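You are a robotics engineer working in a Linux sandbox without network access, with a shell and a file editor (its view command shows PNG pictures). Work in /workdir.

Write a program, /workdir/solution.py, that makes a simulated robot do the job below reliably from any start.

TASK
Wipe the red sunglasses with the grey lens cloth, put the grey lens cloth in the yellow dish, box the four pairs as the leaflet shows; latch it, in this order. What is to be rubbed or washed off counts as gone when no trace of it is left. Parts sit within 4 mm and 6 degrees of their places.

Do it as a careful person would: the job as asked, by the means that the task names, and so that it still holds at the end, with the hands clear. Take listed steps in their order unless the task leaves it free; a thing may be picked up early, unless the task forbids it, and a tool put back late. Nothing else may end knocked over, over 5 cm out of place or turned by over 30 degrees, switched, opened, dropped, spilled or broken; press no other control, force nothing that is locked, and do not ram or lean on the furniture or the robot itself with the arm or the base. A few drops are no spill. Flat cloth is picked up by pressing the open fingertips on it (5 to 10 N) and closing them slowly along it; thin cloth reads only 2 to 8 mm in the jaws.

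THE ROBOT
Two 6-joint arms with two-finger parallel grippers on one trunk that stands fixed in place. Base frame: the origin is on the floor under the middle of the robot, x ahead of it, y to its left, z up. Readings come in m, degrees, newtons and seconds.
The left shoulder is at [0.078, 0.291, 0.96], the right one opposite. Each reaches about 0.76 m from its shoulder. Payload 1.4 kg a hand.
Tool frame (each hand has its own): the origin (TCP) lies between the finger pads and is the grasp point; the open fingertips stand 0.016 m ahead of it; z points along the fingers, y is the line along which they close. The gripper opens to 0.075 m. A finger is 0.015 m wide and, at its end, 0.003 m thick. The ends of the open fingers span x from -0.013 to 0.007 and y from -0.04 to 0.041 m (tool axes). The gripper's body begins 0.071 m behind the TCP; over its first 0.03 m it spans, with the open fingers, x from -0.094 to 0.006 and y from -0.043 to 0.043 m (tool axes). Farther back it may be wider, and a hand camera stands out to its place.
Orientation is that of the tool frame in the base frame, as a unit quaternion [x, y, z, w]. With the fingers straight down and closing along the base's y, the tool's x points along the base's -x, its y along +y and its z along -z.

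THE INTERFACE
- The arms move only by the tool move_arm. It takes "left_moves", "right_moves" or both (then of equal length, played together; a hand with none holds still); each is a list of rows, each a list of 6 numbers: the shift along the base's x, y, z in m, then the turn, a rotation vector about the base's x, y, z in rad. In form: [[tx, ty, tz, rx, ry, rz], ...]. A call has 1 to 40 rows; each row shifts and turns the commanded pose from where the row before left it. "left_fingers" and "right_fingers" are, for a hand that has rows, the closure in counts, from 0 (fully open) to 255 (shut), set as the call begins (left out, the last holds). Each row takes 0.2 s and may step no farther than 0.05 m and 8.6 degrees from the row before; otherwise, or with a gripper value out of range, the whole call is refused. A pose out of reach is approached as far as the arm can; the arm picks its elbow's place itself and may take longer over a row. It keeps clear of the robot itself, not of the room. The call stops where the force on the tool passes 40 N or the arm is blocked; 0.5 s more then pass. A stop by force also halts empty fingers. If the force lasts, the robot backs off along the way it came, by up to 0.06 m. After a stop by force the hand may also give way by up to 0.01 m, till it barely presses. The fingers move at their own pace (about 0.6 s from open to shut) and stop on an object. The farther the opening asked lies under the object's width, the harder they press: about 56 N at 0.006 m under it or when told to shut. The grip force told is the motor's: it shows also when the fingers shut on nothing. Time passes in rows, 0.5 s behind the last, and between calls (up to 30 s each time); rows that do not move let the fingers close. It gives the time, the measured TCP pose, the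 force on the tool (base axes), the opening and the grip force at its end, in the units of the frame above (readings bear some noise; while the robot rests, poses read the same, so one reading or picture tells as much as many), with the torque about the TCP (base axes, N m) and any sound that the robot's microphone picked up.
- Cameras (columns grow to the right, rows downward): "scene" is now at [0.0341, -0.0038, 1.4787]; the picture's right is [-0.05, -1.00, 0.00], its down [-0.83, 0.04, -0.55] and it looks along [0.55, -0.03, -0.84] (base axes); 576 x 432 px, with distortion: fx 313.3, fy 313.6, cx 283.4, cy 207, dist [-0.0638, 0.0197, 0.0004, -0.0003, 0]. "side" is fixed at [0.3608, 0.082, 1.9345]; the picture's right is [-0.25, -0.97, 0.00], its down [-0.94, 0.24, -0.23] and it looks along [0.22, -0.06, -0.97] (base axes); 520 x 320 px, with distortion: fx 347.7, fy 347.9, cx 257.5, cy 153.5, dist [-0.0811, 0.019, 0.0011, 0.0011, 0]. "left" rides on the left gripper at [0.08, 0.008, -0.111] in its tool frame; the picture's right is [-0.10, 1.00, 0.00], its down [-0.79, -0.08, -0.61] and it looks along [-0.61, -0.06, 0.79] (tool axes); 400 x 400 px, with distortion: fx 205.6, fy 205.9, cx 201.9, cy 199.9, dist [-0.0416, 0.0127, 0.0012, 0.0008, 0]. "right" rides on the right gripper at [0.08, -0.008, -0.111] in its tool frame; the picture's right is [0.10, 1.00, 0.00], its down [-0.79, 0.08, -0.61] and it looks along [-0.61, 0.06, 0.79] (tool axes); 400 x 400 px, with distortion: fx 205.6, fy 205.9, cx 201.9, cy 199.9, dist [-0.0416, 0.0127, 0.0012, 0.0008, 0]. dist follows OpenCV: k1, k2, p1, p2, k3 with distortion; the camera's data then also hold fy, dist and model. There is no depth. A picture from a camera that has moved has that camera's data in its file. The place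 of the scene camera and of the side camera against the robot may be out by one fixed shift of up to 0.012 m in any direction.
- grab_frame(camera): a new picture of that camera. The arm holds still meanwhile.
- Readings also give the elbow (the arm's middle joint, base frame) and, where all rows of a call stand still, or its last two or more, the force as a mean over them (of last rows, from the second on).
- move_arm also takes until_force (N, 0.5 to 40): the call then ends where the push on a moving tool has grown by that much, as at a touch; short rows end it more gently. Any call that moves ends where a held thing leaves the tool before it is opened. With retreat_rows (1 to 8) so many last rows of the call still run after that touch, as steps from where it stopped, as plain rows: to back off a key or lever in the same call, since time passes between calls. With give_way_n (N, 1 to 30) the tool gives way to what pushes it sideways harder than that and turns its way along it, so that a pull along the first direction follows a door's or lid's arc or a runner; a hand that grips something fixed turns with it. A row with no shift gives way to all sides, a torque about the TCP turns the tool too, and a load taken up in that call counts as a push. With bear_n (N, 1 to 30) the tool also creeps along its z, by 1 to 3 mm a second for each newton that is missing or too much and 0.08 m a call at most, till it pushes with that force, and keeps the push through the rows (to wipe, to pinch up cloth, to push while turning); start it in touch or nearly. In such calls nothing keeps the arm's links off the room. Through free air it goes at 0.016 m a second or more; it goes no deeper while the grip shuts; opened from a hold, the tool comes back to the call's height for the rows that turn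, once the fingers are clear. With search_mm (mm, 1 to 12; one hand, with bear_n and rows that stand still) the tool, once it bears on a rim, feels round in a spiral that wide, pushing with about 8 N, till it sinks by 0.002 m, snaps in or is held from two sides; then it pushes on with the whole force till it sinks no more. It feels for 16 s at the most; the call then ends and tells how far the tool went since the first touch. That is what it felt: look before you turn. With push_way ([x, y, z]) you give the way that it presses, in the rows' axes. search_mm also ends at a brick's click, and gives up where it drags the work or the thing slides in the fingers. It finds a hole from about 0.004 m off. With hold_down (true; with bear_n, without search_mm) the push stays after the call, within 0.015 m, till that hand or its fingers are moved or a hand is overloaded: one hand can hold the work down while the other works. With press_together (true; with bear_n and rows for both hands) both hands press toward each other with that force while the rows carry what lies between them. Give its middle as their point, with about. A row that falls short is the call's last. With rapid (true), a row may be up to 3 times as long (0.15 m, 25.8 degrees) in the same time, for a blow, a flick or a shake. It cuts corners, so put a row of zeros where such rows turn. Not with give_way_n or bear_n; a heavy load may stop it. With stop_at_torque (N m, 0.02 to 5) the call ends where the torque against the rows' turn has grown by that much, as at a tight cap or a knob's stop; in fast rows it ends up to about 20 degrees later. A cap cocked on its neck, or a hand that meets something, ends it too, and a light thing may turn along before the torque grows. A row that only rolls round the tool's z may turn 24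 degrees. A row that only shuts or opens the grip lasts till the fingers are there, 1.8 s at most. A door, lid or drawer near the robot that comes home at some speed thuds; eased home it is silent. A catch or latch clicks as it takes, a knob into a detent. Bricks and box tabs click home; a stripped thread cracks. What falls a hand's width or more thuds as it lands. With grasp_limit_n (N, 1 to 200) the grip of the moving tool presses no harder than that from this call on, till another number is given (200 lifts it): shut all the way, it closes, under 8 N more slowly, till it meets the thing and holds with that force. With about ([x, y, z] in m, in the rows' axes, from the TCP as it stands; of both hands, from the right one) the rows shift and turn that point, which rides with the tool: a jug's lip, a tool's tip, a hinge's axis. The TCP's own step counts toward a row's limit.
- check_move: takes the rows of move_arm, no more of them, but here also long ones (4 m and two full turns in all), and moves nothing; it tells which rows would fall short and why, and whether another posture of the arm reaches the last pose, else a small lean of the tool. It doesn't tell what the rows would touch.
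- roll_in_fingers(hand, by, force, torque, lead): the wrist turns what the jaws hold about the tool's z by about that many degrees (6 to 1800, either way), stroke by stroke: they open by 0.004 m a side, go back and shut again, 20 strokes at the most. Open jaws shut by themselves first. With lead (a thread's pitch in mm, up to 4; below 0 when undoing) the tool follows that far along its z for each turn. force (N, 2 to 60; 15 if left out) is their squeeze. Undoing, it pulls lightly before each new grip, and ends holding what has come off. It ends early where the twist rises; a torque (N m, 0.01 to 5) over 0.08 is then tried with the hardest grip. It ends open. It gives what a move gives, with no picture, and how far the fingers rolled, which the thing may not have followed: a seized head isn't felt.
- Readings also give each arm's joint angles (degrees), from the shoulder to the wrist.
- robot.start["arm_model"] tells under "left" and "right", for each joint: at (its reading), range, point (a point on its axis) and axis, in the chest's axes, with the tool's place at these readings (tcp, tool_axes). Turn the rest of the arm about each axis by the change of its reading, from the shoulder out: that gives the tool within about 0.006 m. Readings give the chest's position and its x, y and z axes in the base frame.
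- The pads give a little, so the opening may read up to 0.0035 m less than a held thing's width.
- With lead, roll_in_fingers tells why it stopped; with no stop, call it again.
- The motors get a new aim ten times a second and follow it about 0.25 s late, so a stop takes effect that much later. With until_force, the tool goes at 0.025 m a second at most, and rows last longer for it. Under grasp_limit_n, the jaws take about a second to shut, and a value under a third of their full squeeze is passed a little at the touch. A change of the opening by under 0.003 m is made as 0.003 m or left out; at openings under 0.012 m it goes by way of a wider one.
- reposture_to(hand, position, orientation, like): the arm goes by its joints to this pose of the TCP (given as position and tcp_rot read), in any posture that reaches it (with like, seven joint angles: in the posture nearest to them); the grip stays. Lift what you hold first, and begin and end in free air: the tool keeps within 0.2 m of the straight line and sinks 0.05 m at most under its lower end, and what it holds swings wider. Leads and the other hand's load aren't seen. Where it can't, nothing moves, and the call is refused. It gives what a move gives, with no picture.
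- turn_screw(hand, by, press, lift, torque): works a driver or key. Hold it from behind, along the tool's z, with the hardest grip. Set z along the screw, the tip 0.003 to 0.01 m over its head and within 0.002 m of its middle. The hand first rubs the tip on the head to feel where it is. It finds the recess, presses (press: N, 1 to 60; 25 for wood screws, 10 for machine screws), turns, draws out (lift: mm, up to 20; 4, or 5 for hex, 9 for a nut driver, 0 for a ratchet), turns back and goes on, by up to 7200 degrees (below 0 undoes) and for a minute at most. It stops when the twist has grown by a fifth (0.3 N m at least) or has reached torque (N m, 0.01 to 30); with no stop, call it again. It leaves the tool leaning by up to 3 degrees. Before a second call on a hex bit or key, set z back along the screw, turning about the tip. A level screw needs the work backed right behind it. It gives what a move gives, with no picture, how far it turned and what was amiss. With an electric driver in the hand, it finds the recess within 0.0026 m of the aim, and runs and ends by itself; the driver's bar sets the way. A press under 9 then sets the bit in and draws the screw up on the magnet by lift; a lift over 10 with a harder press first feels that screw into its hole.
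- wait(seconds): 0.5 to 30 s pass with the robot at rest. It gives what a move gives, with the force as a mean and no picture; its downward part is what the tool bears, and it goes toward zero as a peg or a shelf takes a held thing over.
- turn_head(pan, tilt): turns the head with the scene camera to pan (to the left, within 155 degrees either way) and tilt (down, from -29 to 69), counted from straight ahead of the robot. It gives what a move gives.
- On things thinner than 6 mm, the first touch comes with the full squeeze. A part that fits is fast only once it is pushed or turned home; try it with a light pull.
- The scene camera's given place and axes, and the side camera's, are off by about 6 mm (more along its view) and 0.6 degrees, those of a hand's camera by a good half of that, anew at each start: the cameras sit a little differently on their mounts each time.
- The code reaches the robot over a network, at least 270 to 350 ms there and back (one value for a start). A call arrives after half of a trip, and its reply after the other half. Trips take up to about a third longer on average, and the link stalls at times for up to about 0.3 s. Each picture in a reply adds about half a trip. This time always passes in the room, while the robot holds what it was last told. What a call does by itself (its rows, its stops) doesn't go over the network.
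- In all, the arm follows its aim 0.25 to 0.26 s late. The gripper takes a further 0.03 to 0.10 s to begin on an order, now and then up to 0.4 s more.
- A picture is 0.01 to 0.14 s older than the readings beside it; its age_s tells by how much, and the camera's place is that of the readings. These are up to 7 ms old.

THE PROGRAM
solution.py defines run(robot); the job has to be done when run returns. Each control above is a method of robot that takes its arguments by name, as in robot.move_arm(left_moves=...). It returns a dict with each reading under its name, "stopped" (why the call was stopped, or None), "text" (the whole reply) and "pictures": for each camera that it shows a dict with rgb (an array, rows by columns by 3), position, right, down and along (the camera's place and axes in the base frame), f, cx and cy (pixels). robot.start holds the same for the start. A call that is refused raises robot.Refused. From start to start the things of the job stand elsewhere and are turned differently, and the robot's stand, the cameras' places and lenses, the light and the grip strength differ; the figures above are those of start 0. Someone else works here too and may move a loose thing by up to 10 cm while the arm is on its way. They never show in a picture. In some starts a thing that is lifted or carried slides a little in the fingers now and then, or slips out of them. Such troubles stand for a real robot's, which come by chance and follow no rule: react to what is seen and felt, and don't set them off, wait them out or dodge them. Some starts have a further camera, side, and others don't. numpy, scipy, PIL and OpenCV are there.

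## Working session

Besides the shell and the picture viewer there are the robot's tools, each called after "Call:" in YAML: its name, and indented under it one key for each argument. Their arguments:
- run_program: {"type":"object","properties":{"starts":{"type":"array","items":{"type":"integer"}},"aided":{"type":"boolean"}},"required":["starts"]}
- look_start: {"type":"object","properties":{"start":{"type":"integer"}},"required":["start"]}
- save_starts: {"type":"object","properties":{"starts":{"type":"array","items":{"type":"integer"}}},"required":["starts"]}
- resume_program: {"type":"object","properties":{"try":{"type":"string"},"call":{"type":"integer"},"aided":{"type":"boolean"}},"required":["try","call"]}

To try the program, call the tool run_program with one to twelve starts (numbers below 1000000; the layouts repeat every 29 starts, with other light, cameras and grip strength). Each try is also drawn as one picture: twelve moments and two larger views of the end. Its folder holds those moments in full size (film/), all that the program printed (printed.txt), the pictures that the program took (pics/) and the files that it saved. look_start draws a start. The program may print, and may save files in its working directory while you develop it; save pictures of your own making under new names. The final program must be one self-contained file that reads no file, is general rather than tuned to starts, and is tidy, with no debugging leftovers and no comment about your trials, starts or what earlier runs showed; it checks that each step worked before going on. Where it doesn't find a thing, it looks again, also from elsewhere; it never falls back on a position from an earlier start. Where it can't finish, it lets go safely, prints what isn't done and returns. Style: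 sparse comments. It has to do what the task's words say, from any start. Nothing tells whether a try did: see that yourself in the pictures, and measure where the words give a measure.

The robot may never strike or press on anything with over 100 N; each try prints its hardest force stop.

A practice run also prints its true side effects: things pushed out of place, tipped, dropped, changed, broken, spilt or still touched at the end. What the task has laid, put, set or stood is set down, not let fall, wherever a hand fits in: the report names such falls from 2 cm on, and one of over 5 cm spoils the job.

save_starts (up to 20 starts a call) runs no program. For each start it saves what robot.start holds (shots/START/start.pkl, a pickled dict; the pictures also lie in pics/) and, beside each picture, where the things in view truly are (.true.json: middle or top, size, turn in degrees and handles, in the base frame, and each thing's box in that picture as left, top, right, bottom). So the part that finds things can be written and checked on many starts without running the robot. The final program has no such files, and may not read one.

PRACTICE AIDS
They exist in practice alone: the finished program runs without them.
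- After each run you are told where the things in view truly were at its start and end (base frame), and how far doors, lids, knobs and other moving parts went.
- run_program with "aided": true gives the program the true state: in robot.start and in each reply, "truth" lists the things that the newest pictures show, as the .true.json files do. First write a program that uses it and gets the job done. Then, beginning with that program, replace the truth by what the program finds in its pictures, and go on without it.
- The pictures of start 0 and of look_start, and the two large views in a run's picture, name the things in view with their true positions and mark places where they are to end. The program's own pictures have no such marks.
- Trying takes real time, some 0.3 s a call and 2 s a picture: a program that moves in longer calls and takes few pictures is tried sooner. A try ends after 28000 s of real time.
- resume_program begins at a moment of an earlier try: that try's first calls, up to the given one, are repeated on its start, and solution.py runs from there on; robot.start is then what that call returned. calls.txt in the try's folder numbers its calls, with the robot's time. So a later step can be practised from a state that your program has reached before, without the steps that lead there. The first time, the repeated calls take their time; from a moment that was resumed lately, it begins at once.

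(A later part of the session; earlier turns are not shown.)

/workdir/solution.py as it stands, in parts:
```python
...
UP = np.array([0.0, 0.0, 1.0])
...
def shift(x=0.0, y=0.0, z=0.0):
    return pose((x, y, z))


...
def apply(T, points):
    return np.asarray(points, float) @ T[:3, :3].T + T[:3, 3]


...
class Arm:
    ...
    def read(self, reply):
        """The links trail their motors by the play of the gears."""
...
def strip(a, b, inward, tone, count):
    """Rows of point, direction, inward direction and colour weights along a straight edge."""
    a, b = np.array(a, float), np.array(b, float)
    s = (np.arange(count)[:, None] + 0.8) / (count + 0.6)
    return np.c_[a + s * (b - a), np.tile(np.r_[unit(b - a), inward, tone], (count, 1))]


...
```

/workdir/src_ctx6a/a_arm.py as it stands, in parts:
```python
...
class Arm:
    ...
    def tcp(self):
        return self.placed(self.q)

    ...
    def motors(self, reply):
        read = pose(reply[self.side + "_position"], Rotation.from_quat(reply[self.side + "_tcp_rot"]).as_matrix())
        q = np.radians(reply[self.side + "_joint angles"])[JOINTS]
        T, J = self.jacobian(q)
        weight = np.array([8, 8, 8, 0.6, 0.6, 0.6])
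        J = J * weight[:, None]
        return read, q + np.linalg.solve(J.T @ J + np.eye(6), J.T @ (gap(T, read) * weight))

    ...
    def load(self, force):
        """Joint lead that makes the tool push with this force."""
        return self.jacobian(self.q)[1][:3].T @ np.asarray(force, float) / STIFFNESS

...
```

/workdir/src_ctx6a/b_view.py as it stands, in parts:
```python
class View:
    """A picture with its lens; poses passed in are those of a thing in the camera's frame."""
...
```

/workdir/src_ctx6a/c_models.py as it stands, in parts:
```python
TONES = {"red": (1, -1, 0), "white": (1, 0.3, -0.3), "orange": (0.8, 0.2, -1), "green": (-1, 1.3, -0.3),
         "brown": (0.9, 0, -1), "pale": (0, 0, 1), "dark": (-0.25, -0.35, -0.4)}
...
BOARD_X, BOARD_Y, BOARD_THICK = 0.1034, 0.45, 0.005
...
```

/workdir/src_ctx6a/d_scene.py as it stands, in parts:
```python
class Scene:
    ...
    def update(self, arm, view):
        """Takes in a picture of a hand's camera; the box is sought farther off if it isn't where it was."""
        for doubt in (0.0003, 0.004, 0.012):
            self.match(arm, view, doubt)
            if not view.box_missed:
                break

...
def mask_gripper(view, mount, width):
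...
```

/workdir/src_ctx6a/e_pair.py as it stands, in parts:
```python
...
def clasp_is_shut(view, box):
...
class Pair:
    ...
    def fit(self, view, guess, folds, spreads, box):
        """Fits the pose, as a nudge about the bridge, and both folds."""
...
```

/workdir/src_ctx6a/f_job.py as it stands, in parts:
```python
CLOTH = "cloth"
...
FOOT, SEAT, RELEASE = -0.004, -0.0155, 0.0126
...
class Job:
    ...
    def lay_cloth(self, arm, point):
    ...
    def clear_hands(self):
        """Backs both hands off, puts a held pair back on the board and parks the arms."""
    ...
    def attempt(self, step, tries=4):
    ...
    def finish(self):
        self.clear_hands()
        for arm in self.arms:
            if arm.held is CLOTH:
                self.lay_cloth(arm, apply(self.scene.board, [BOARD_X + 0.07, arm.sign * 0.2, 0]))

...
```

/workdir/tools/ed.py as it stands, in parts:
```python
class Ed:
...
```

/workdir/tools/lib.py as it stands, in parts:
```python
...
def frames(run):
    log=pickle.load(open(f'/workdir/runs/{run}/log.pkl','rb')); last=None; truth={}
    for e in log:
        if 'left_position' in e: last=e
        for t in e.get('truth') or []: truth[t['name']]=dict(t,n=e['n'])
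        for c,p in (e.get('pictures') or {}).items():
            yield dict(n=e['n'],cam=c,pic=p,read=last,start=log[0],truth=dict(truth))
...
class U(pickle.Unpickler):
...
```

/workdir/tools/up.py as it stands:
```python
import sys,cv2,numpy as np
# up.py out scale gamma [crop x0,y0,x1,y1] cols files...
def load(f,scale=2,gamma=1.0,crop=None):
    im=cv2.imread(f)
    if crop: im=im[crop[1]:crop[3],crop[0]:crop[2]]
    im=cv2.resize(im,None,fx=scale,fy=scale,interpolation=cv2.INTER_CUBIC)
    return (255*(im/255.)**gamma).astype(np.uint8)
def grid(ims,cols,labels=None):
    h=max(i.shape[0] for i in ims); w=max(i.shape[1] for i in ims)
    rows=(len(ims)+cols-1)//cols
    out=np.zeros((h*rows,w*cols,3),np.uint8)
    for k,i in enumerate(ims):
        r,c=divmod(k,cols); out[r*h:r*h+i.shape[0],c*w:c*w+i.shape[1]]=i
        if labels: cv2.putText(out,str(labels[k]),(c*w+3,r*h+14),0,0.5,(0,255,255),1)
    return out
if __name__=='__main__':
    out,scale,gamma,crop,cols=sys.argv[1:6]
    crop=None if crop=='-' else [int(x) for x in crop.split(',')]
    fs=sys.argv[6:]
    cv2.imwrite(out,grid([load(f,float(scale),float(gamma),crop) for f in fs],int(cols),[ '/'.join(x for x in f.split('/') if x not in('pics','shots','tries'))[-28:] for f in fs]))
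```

```bash
cd /workdir && grep -h -A1 " clasp " runs/04[56]_start*/out.txt | head -60; ls runs/046_start20/*clasp*; python3 tools/up.py /tmp/a.png 1 1 - 3 runs/046_start2[0-4]/f*clasp.jpg runs/046_start0/f*clasp.jpg
```

```text
219 clasp 19/0.79
[ 0.0001  0.0012 -0.      0.0195] lid(0) -0.0 clasp(0) 0.0 box(0) ([0.437, 0.0, 0.769], -90.0, 0) board(0) ([0.437, 0.0, 0.751], -90.0, 0)
--
223 clasp 23/0.96
[ 0.0001  0.0016 -0.      0.019 ] lid(0) -0.0 clasp(0) 0.0 box(0) ([0.437, 0.05, 0.769], -90.0, 0) board(0) ([0.437, 0.05, 0.751], -90.0, 0)
--
228 clasp 21/0.88
[ 0.0001  0.0021 -0.0001  0.0143] lid(0) -0.0 clasp(0) 0.0 box(0) ([0.486, -0.05, 0.769], -90.0, 0) board(0) ([0.487, -0.05, 0.751], -90.0, 0)
--
258 clasp 21/0.88
[ 0.0002  0.0026 -0.     -0.0103] lid(0) -0.0 clasp(0) 0.0 box(0) ([0.485, -0.051, 0.769], -90.0, 0) board(0) ([0.487, -0.05, 0.751], -90.0, 0)
--
312 clasp 21/0.88
[ 0.0001  0.001  -0.      0.0132] lid(0) -0.0 clasp(0) 0.0 box(0) ([0.486, 0.0, 0.769], -90.0, 0) board(0) ([0.487, 0.0, 0.751], -90.0, 0)
--
320 clasp 15/0.62
[ 0.0002  0.0021 -0.0001  0.015 ] lid(0) -0.0 clasp(0) 0.0 box(0) ([0.486, 0.0, 0.769], -90.0, 0) board(0) ([0.487, 0.0, 0.751], -90.0, 0)
--
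313 clasp 23/0.96
[ 0.0001  0.0013 -0.      0.0169] lid(0) -0.0 clasp(0) 0.0 box(0) ([0.436, 0.05, 0.769], -90.0, 0) board(0) ([0.437, 0.05, 0.751], -90.0, 0)
--
307 clasp 22/0.92
[ 0.      0.0013 -0.0001  0.0152] lid(0) -0.0 clasp(0) -0.0 box(0) ([0.486, 0.0, 0.769], -90.0, 0) board(0) ([0.487, 0.0, 0.751], -90.0, 0)
--
310 clasp 20/0.83
[ 0.0001  0.0011 -0.      0.0075] lid(0) -0.0 clasp(0) 0.1 box(0) ([0.487, 0.0, 0.769], -90.0, 0) board(0) ([0.487, 0.0, 0.751], -90.0, 0)
--
309 clasp 20/0.83
[ 0.0001  0.0013 -0.0001  0.0166] lid(0) -0.0 clasp(0) 0.4 box(0) ([0.487, 0.0, 0.769], -90.0, 0) board(0) ([0.487, 0.0, 0.751], -90.0, 0)
runs/046_start20/f0320_clasp.jpg
```

View /workdir/start0/pics/000_scene.png

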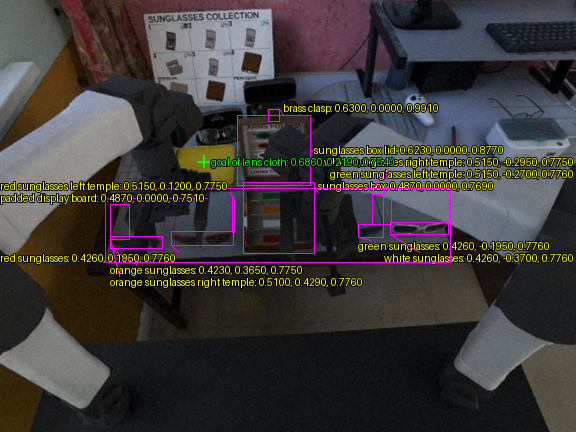

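View /tmp/a.png

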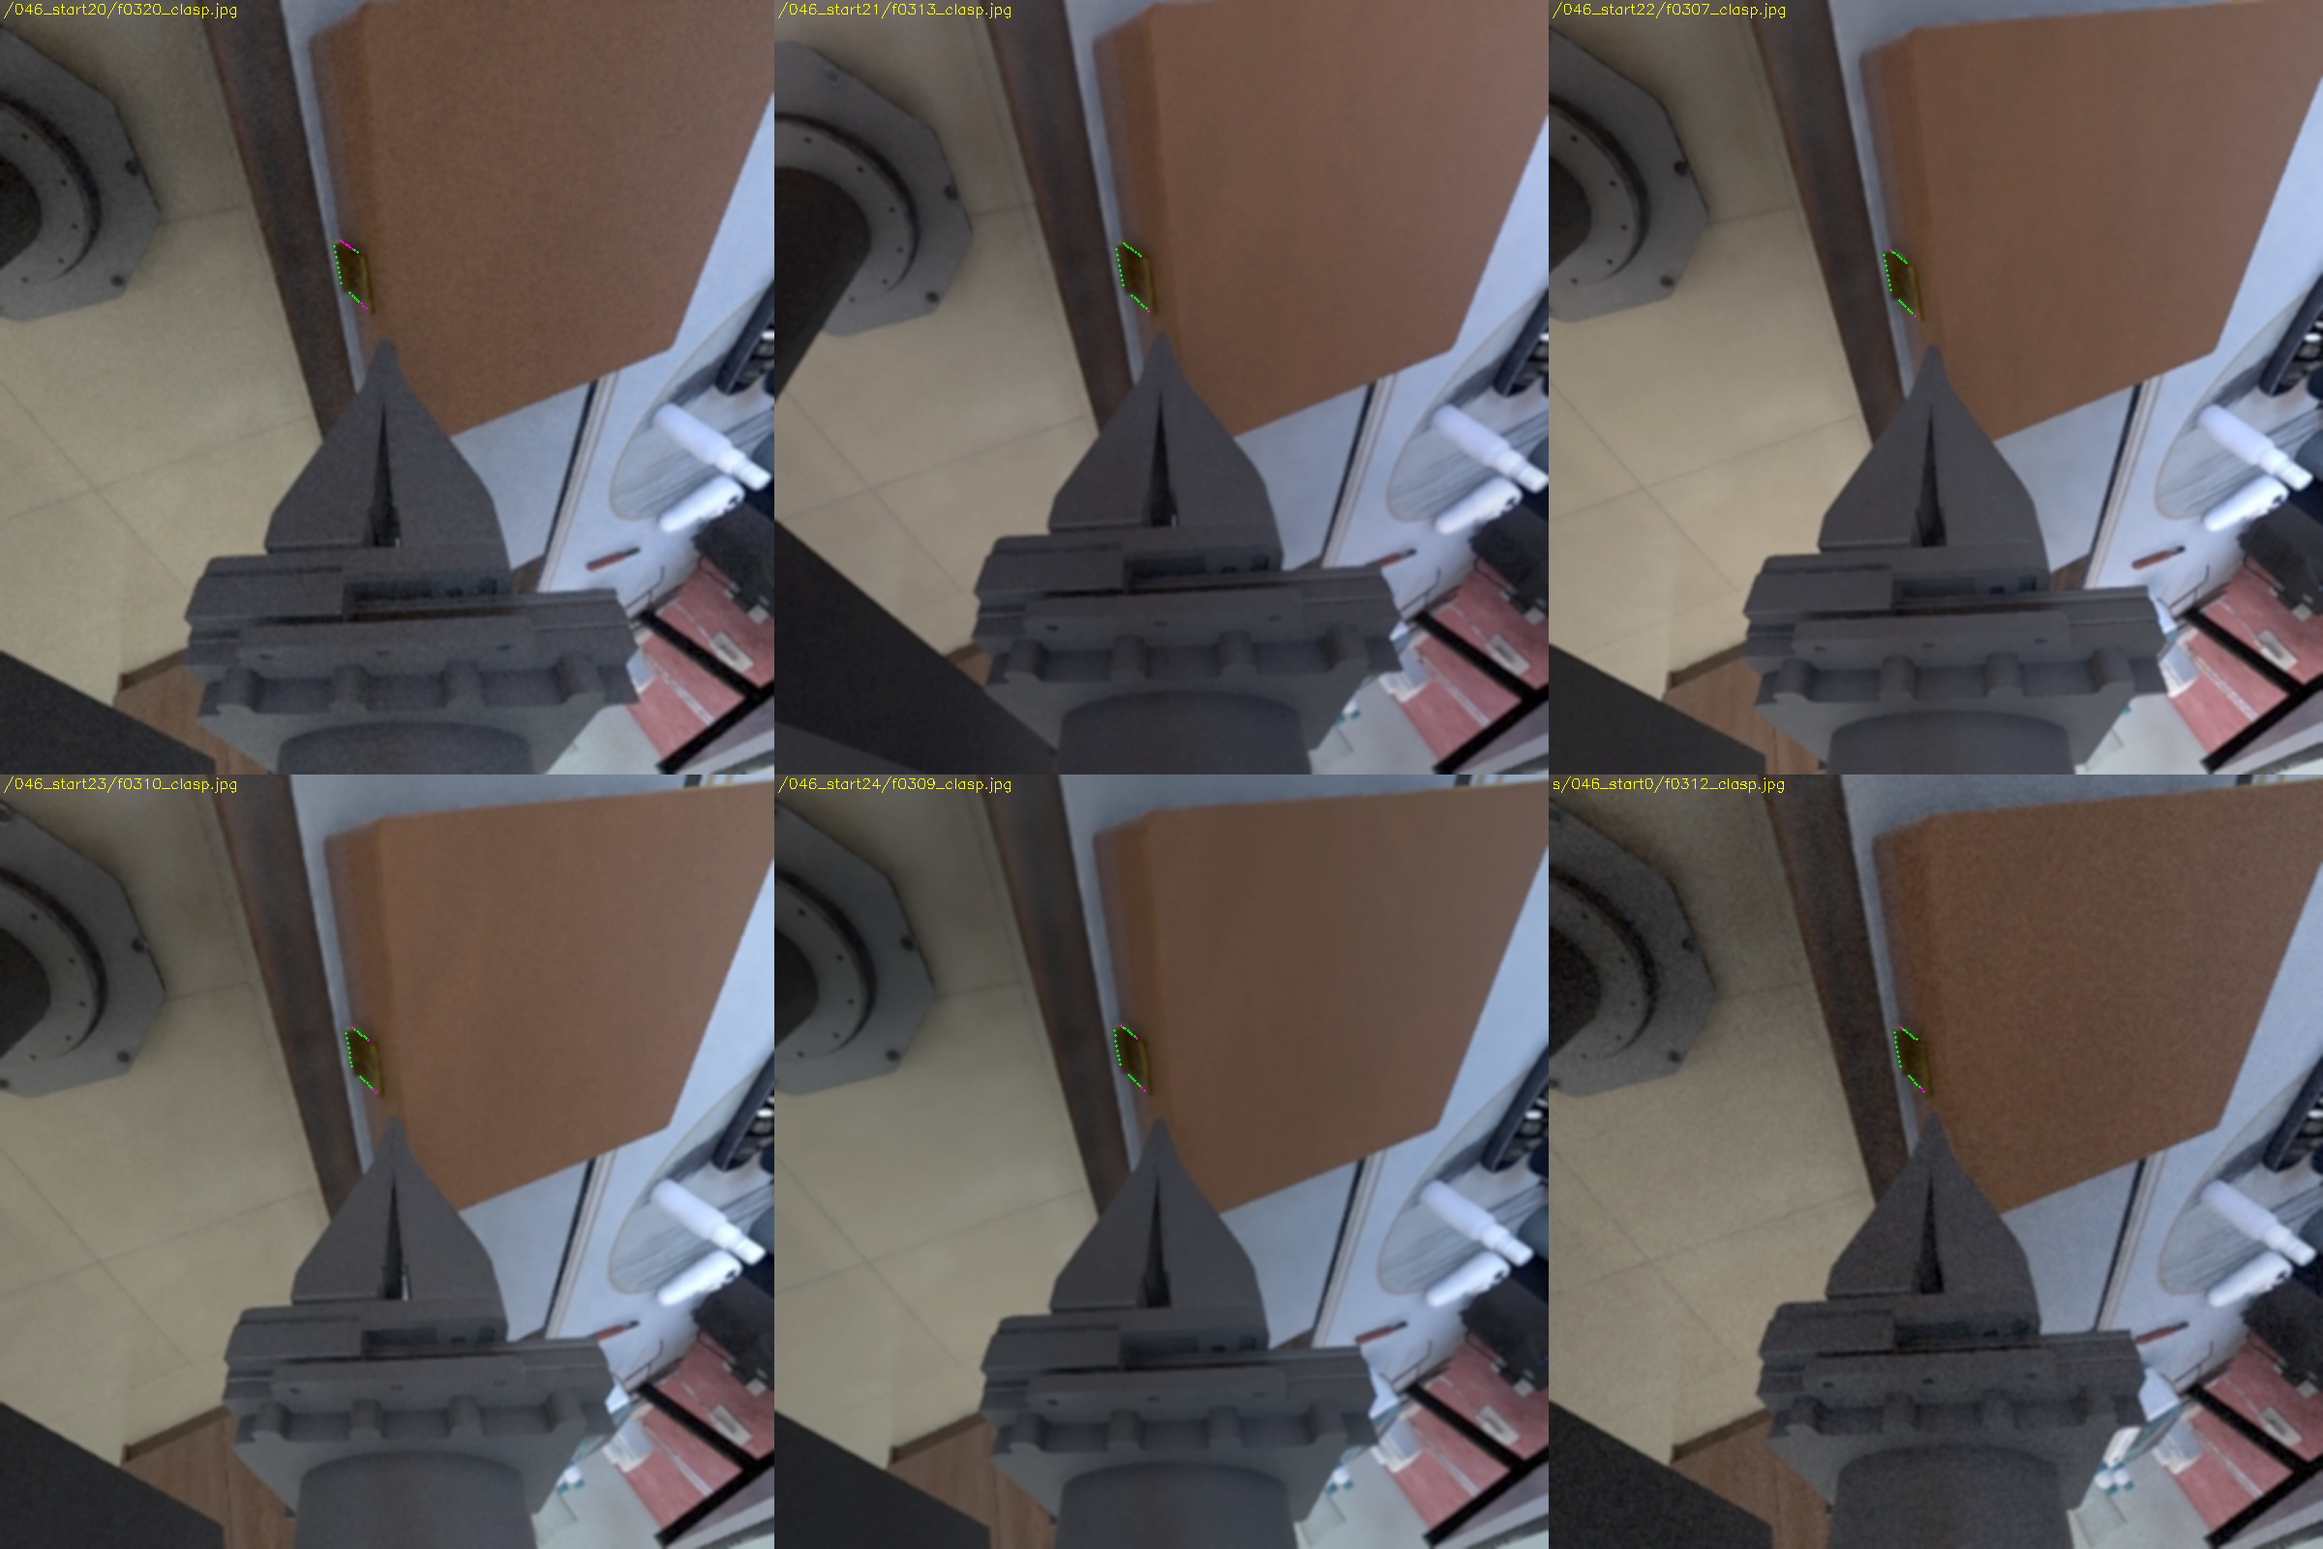

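```bash
cd /workdir && cat tools/lib.py tools/clasp.py tools/ed.py tools/seat.py
```

```text
import sys,pickle,json,glob
sys.path.insert(0,'/workdir/tools')
for _f in sorted(glob.glob('/workdir/src/?_*.py')): exec(compile(open(_f).read(),_f,'exec'))
from up import grid
np.set_printoptions(precision=4,suppress=True,linewidth=200)
def mm(v): return (np.asarray(v)*1000).round(1)
def fmt(e): return '%s mm %s deg'%(mm(e[:3]),np.degrees(e[3:6]).round(2))
class Fake:
    def __init__(s,start):
        s.start=start
        if 'arm_model' not in start: s.start=dict(start,arm_model=pickle.load(open('/workdir/shots/0/start.pkl','rb'))['arm_model'])
def frames(run):
    log=pickle.load(open(f'/workdir/runs/{run}/log.pkl','rb')); last=None; truth={}
    for e in log:
        if 'left_position' in e: last=e
        for t in e.get('truth') or []: truth[t['name']]=dict(t,n=e['n'])
        for c,p in (e.get('pictures') or {}).items():
            yield dict(n=e['n'],cam=c,pic=p,read=last,start=log[0],truth=dict(truth))
def canvas(rgb,s=2,g=0.7):
    im=cv2.resize(np.clip(rgb,0,255).astype(np.uint8)[:,:,::-1],None,fx=s,fy=s,interpolation=cv2.INTER_CUBIC)
    return (255*(im/255.)**g).astype(np.uint8)
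def dots(im,uv,s=2,col=(0,255,0),r=0):
    for u,v in np.reshape(uv,(-1,2)):
        if np.isfinite(u+v) and abs(u)+abs(v)<1e4: cv2.circle(im,(int((u+.5)*s),int((v+.5)*s)),r,col,-1)
class U(pickle.Unpickler):
    def persistent_load(s,n): return globals()[n]
def state(path): return U(open('/workdir/runs/'+path,'rb')).load()[1]
def P(*a): print(*a)
from lib import *
J=state('029_start13/state_shut.pkl'); ims=[]
for run,n,a in(('030_start13',188,88.6),('030_start13',207,0),('029_start13',188,88.6),('029_start13',183,88.6)):
    f=[f for f in frames(run) if f['n']==n][0]; A=getattr(J,f['cam']); A.read(f['read']); v=View(f['pic']); v.pose=A.tcp@A.mount
    im=canvas(v.rgb,4); T=inv(v.pose)@J.scene.box
    pts=[np.linspace([x,-.088,z],[x,.088,z],30) for x in(-.0965,.0965) for z in(0,.059)]+[np.linspace([-.0965,y,z],[.0965,y,z],30) for y in(-.088,.088) for z in(0,.059)]
    dots(im,v.project(apply(T,np.concatenate(pts))),4,r=1)
    C=T@shift(-.0974,0,.0402)@turn('y',a)
    dots(im,v.project(apply(C,[[-.002,y,z] for y in(-.012,.012) for z in(0,-.015,-.03)])),4,(0,0,255),2)
    ims.append(im[0:900,400:1300])
cv2.imwrite('/tmp/a.png',cv2.resize(grid(ims,2),None,fx=.8,fy=.8,interpolation=cv2.INTER_AREA))
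class Ed:
    def __init__(s,f): s.f='/workdir/src/'+f; s.s=open(s.f).read()
    def __call__(s,a,b):
        assert s.s.count(a)==1,(s.s.count(a),a); s.s=s.s.replace(a,b); open(s.f,'w').write(s.s)
    def between(s,a,b,new):
        i=s.s.index(a); j=s.s.index(b,i+1); s.s=s.s[:i]+new+s.s[j:]; open(s.f,'w').write(s.s)
import sys,re,glob
for d in sys.argv[1:]:
    print('##',d); o=''; on=False; nc=0
    for l in open(f'/workdir/runs/{d}/out.txt'):
        l=re.sub(r'\s+',' ',l).replace('[ ','[').replace(' ]',']').replace('. ',' ').replace('.]',']').strip()
        if 'state folded' in l: on=True; o=''; nc=0
        if 'state step' in l: on=False
        if 'SETBACK' in l: print(o,l[:90]); o=''
        if not on: continue
        if l.startswith('creep'): nc+=1
        if l.startswith('tilt'): o+=l+' '
        if l.startswith('home'): o+='h'
        if l.startswith(('above','down','grasp err')): o+=' '+l[0]+re.search(r'\[.*?\]',l)[0]+' '
        if l.startswith('down') and 'TRUE' in l: tr=l.split(') ')[1].split('folds')[0]
        if l.startswith(('before','after')) and 'TRUE' in l: tr=(tr if l[0]=='a' else '')+' '+l[0]+l.split(') ')[1].split('folds')[0].replace('yaw ','y').replace('tilt ','t').replace('.0','')
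        if l.startswith('width'): o+='w%.1f '%(1000*float(l.split()[1]))
        if ' stowed ' in l: m=re.match(r'(\d+) stowed (\S+) .*?(\w+) rel box.*?\|(.*)',l); st='%s %s %s %s'%(m[1],m[3],m[2],m[4].split(')')[-1].split('folds')[0])
        if l.startswith('off'): print(o,'c%d'%nc,globals().get('tr',''),'=>',st,l.replace(' mm','').replace(' deg','')); o='   '; nc=0; tr=''
```

```bash
cd /workdir && cat > tools/clasp2.py <<'E'
from lib import *
import lib
P=lambda *a:None
for run in sorted(glob.glob('/workdir/runs/04[56]_*/state_step8.pkl')):
    run=run.split('/')[-2]
    n0,J=U(open('/workdir/runs/%s/state_step8.pkl'%run,'rb')).load()
    o=run
    for f in frames(run):
        if f['n']>n0 and f['cam']=='left':
            A=J.left; A.q=A.motors(f['read'])[1]; A.width=0
            v=View(f['pic']); mask_gripper(v,A.mount,0); v.pose=A.tcp@A.mount; J.scene.update(A,v)
            for tone in ((-.25,-.35,-.4),(-1,0,0),(-.8,0,-.4),(-1,.5,-.5)):
                TONES['dark']=tone
                s=clasp_is_shut(v,J.scene.box); o+=' %d/%.1f'%(v.fit.count,np.degrees(v.fit.x[3]))
            o+=' |'
    print(o)
E
cd tools && python3 clasp2.py
```

```text
045_start11 5/-5.5 3/3.4 6/-5.5 8/-5.5 | 17/0.3 22/0.6 20/0.5 21/0.5 |
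045_start12 3/-5.1 4/3.1 4/3.2 4/3.2 | 23/0.6 22/0.6 23/0.6 23/0.6 |
045_start3 5/-4.5 3/3.0 6/-4.5 3/2.9 | 22/0.4 21/0.5 22/0.5 22/0.5 |
045_start9 3/-5.2 1/-0.3 3/-5.2 3/-5.2 | 21/-1.0 21/-0.8 21/-0.9 22/-0.9 |
046_start0 3/-5.5 4/2.6 4/-5.3 5/-5.2 | 21/-0.5 20/-0.4 22/-0.5 23/-0.6 |
046_start20 3/-5.1 4/1.6 3/-5.2 5/1.6 | 13/0.2 16/0.5 16/0.3 16/0.3 |
046_start21 5/-5.6 5/2.4 5/-5.4 5/-5.5 | 22/0.7 21/0.9 21/0.8 22/0.7 |
046_start22 6/-6.0 2/1.9 3/1.9 4/2.0 | 22/0.5 19/0.6 22/0.6 22/0.6 |
046_start23 5/-5.4 2/4.1 5/-5.3 5/-5.2 | 21/0.2 20/0.1 22/0.2 22/0.1 |
046_start24 3/-5.1 5/3.3 6/3.3 6/3.5 | 20/0.6 21/0.6 21/0.6 22/0.7 |
```

```bash
cd /workdir && cat > /tmp/e.py <<'E'
import sys; sys.path.insert(0,'/workdir/tools')
from ed import Ed
R=Ed('c_models.py')
R('"brown": (0.9, 0, -1), "pale"','"brown": (0.9, 0, -1), "brass": (-0.8, 0, -0.4), "pale"')
R('''    dark = TONES["dark"]
    edges = [strip([-0.002, y, -0.002], [-0.003, y, -0.026], [0, -np.sign(y), 0], dark, 8) for y in (-0.0128, 0.0128)]
    edges.append(strip([-0.005, -0.011, -0.03], [-0.005, 0.011, -0.03], UP, dark, 8))''','''    brass = TONES["brass"]
    edges = [strip([-0.002, y, -0.002], [-0.003, y, -0.026], [0, -np.sign(y), 0], brass, 8) for y in (-0.0128, 0.0128)]
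    edges.append(strip([-0.005, -0.011, -0.03], [-0.005, 0.011, -0.03], UP, brass, 8))''')
R=Ed('e_pair.py')
R('fit.count >= 14 and','fit.count >= 12 and')
R=Ed('f_job.py')
R('''        """Sets the pair down a little short if the opening jaws will nudge its temples."""
''','')
R('''        short = shift(min(0, pair.opening - RELEASE) / 3.5)
''','')
R('short @ self.over_slot','self.over_slot')
R('''        self.clear_hands()
        for arm in self.arms:
            if arm.held is CLOTH:
                self.lay_cloth(arm, apply(self.scene.board, [BOARD_X + 0.07, arm.sign * 0.2, 0]))
''','''        for _ in range(3):
            with suppress(Failed, self.robot.Refused):
                self.clear_hands()
                for arm in self.arms:
                    if arm.held is CLOTH:
                        self.lay_cloth(arm, apply(self.scene.board, [BOARD_X + 0.07, arm.sign * 0.2, 0]))
                return
        print("Not done: clearing the hands.")
''')
E
python3 /tmp/e.py
cat > src/main.py <<'E'


def run(robot):
    job = Job(robot)
    steps = job.steps()
    while steps and job.attempt(steps[0][1]):
        del steps[0]
    job.finish()
    print("Not done: %s." % "; ".join(name for name, _ in steps) if steps else "All steps are done.")
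E
cat > final.sh <<'E'
#!/bin/sh
cd /workdir; cat src/?_*.py src/main.py | grep -v '#D$' > solution.py; python3 tools/lint.py
E
chmod +x final.sh
cat > tools/lint.py <<'E'
import ast,builtins,collections
src=open('/workdir/solution.py').read(); t=ast.parse(src)
loads=collections.Counter(n.id for n in ast.walk(t) if isinstance(n,ast.Name) and isinstance(n.ctx,ast.Load))
attrs=collections.Counter(n.attr for n in ast.walk(t) if isinstance(n,ast.Attribute) and isinstance(n.ctx,ast.Load))
defined=set(dir(builtins))
for n in ast.walk(t):
    if isinstance(n,(ast.FunctionDef,ast.ClassDef)):
        defined.add(n.name)
        if not loads[n.name] and not attrs[n.name] and n.name not in('run','__init__'): print('unused def',n.name)
    elif isinstance(n,ast.Name) and isinstance(n.ctx,ast.Store):
        defined.add(n.id)
        if not loads[n.id] and n.id!='_': print('unused name',n.id,n.lineno)
    elif isinstance(n,ast.arg): defined.add(n.arg)
    elif isinstance(n,ast.alias):
        defined.add(n.asname or n.name)
        if not loads[n.asname or n.name]: print('unused import',n.name)
    elif isinstance(n,ast.ExceptHandler) and n.name: defined.add(n.name)
    elif isinstance(n,ast.Attribute) and isinstance(n.ctx,ast.Store) and not attrs[n.attr]: print('unused attr',n.attr,n.lineno)
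for f in ast.walk(t):
    if isinstance(f,ast.FunctionDef):
        L={n.id for n in ast.walk(f) if isinstance(n,ast.Name) and isinstance(n.ctx,ast.Load)}
        for n in ast.walk(f):
            if isinstance(n,ast.Name) and isinstance(n.ctx,ast.Store) and n.id not in L and n.id!='_': print('unused local',f.name,n.id)
            if isinstance(n,ast.arg) and n.arg not in L and n.arg!='self': print('unused arg',f.name,n.arg)
print('undefined',set(loads)-defined,'lines',src.count('\n'),'longest',max(map(len,src.split('\n'))))
E
./final.sh; grep -n "#" solution.py; python3 -c "import solution"; rm -rf __pycache__
```

```text
undefined set() lines 1467 longest 142
796:# Spreads of a pair's shift, turn and two folds about a guess.
912:    # Looking
1019:    # Taking and putting back
1071:    # The cloth
1202:    # Folding and boxing
1342:    # Lid and clasp
1394:    # Setbacks
```

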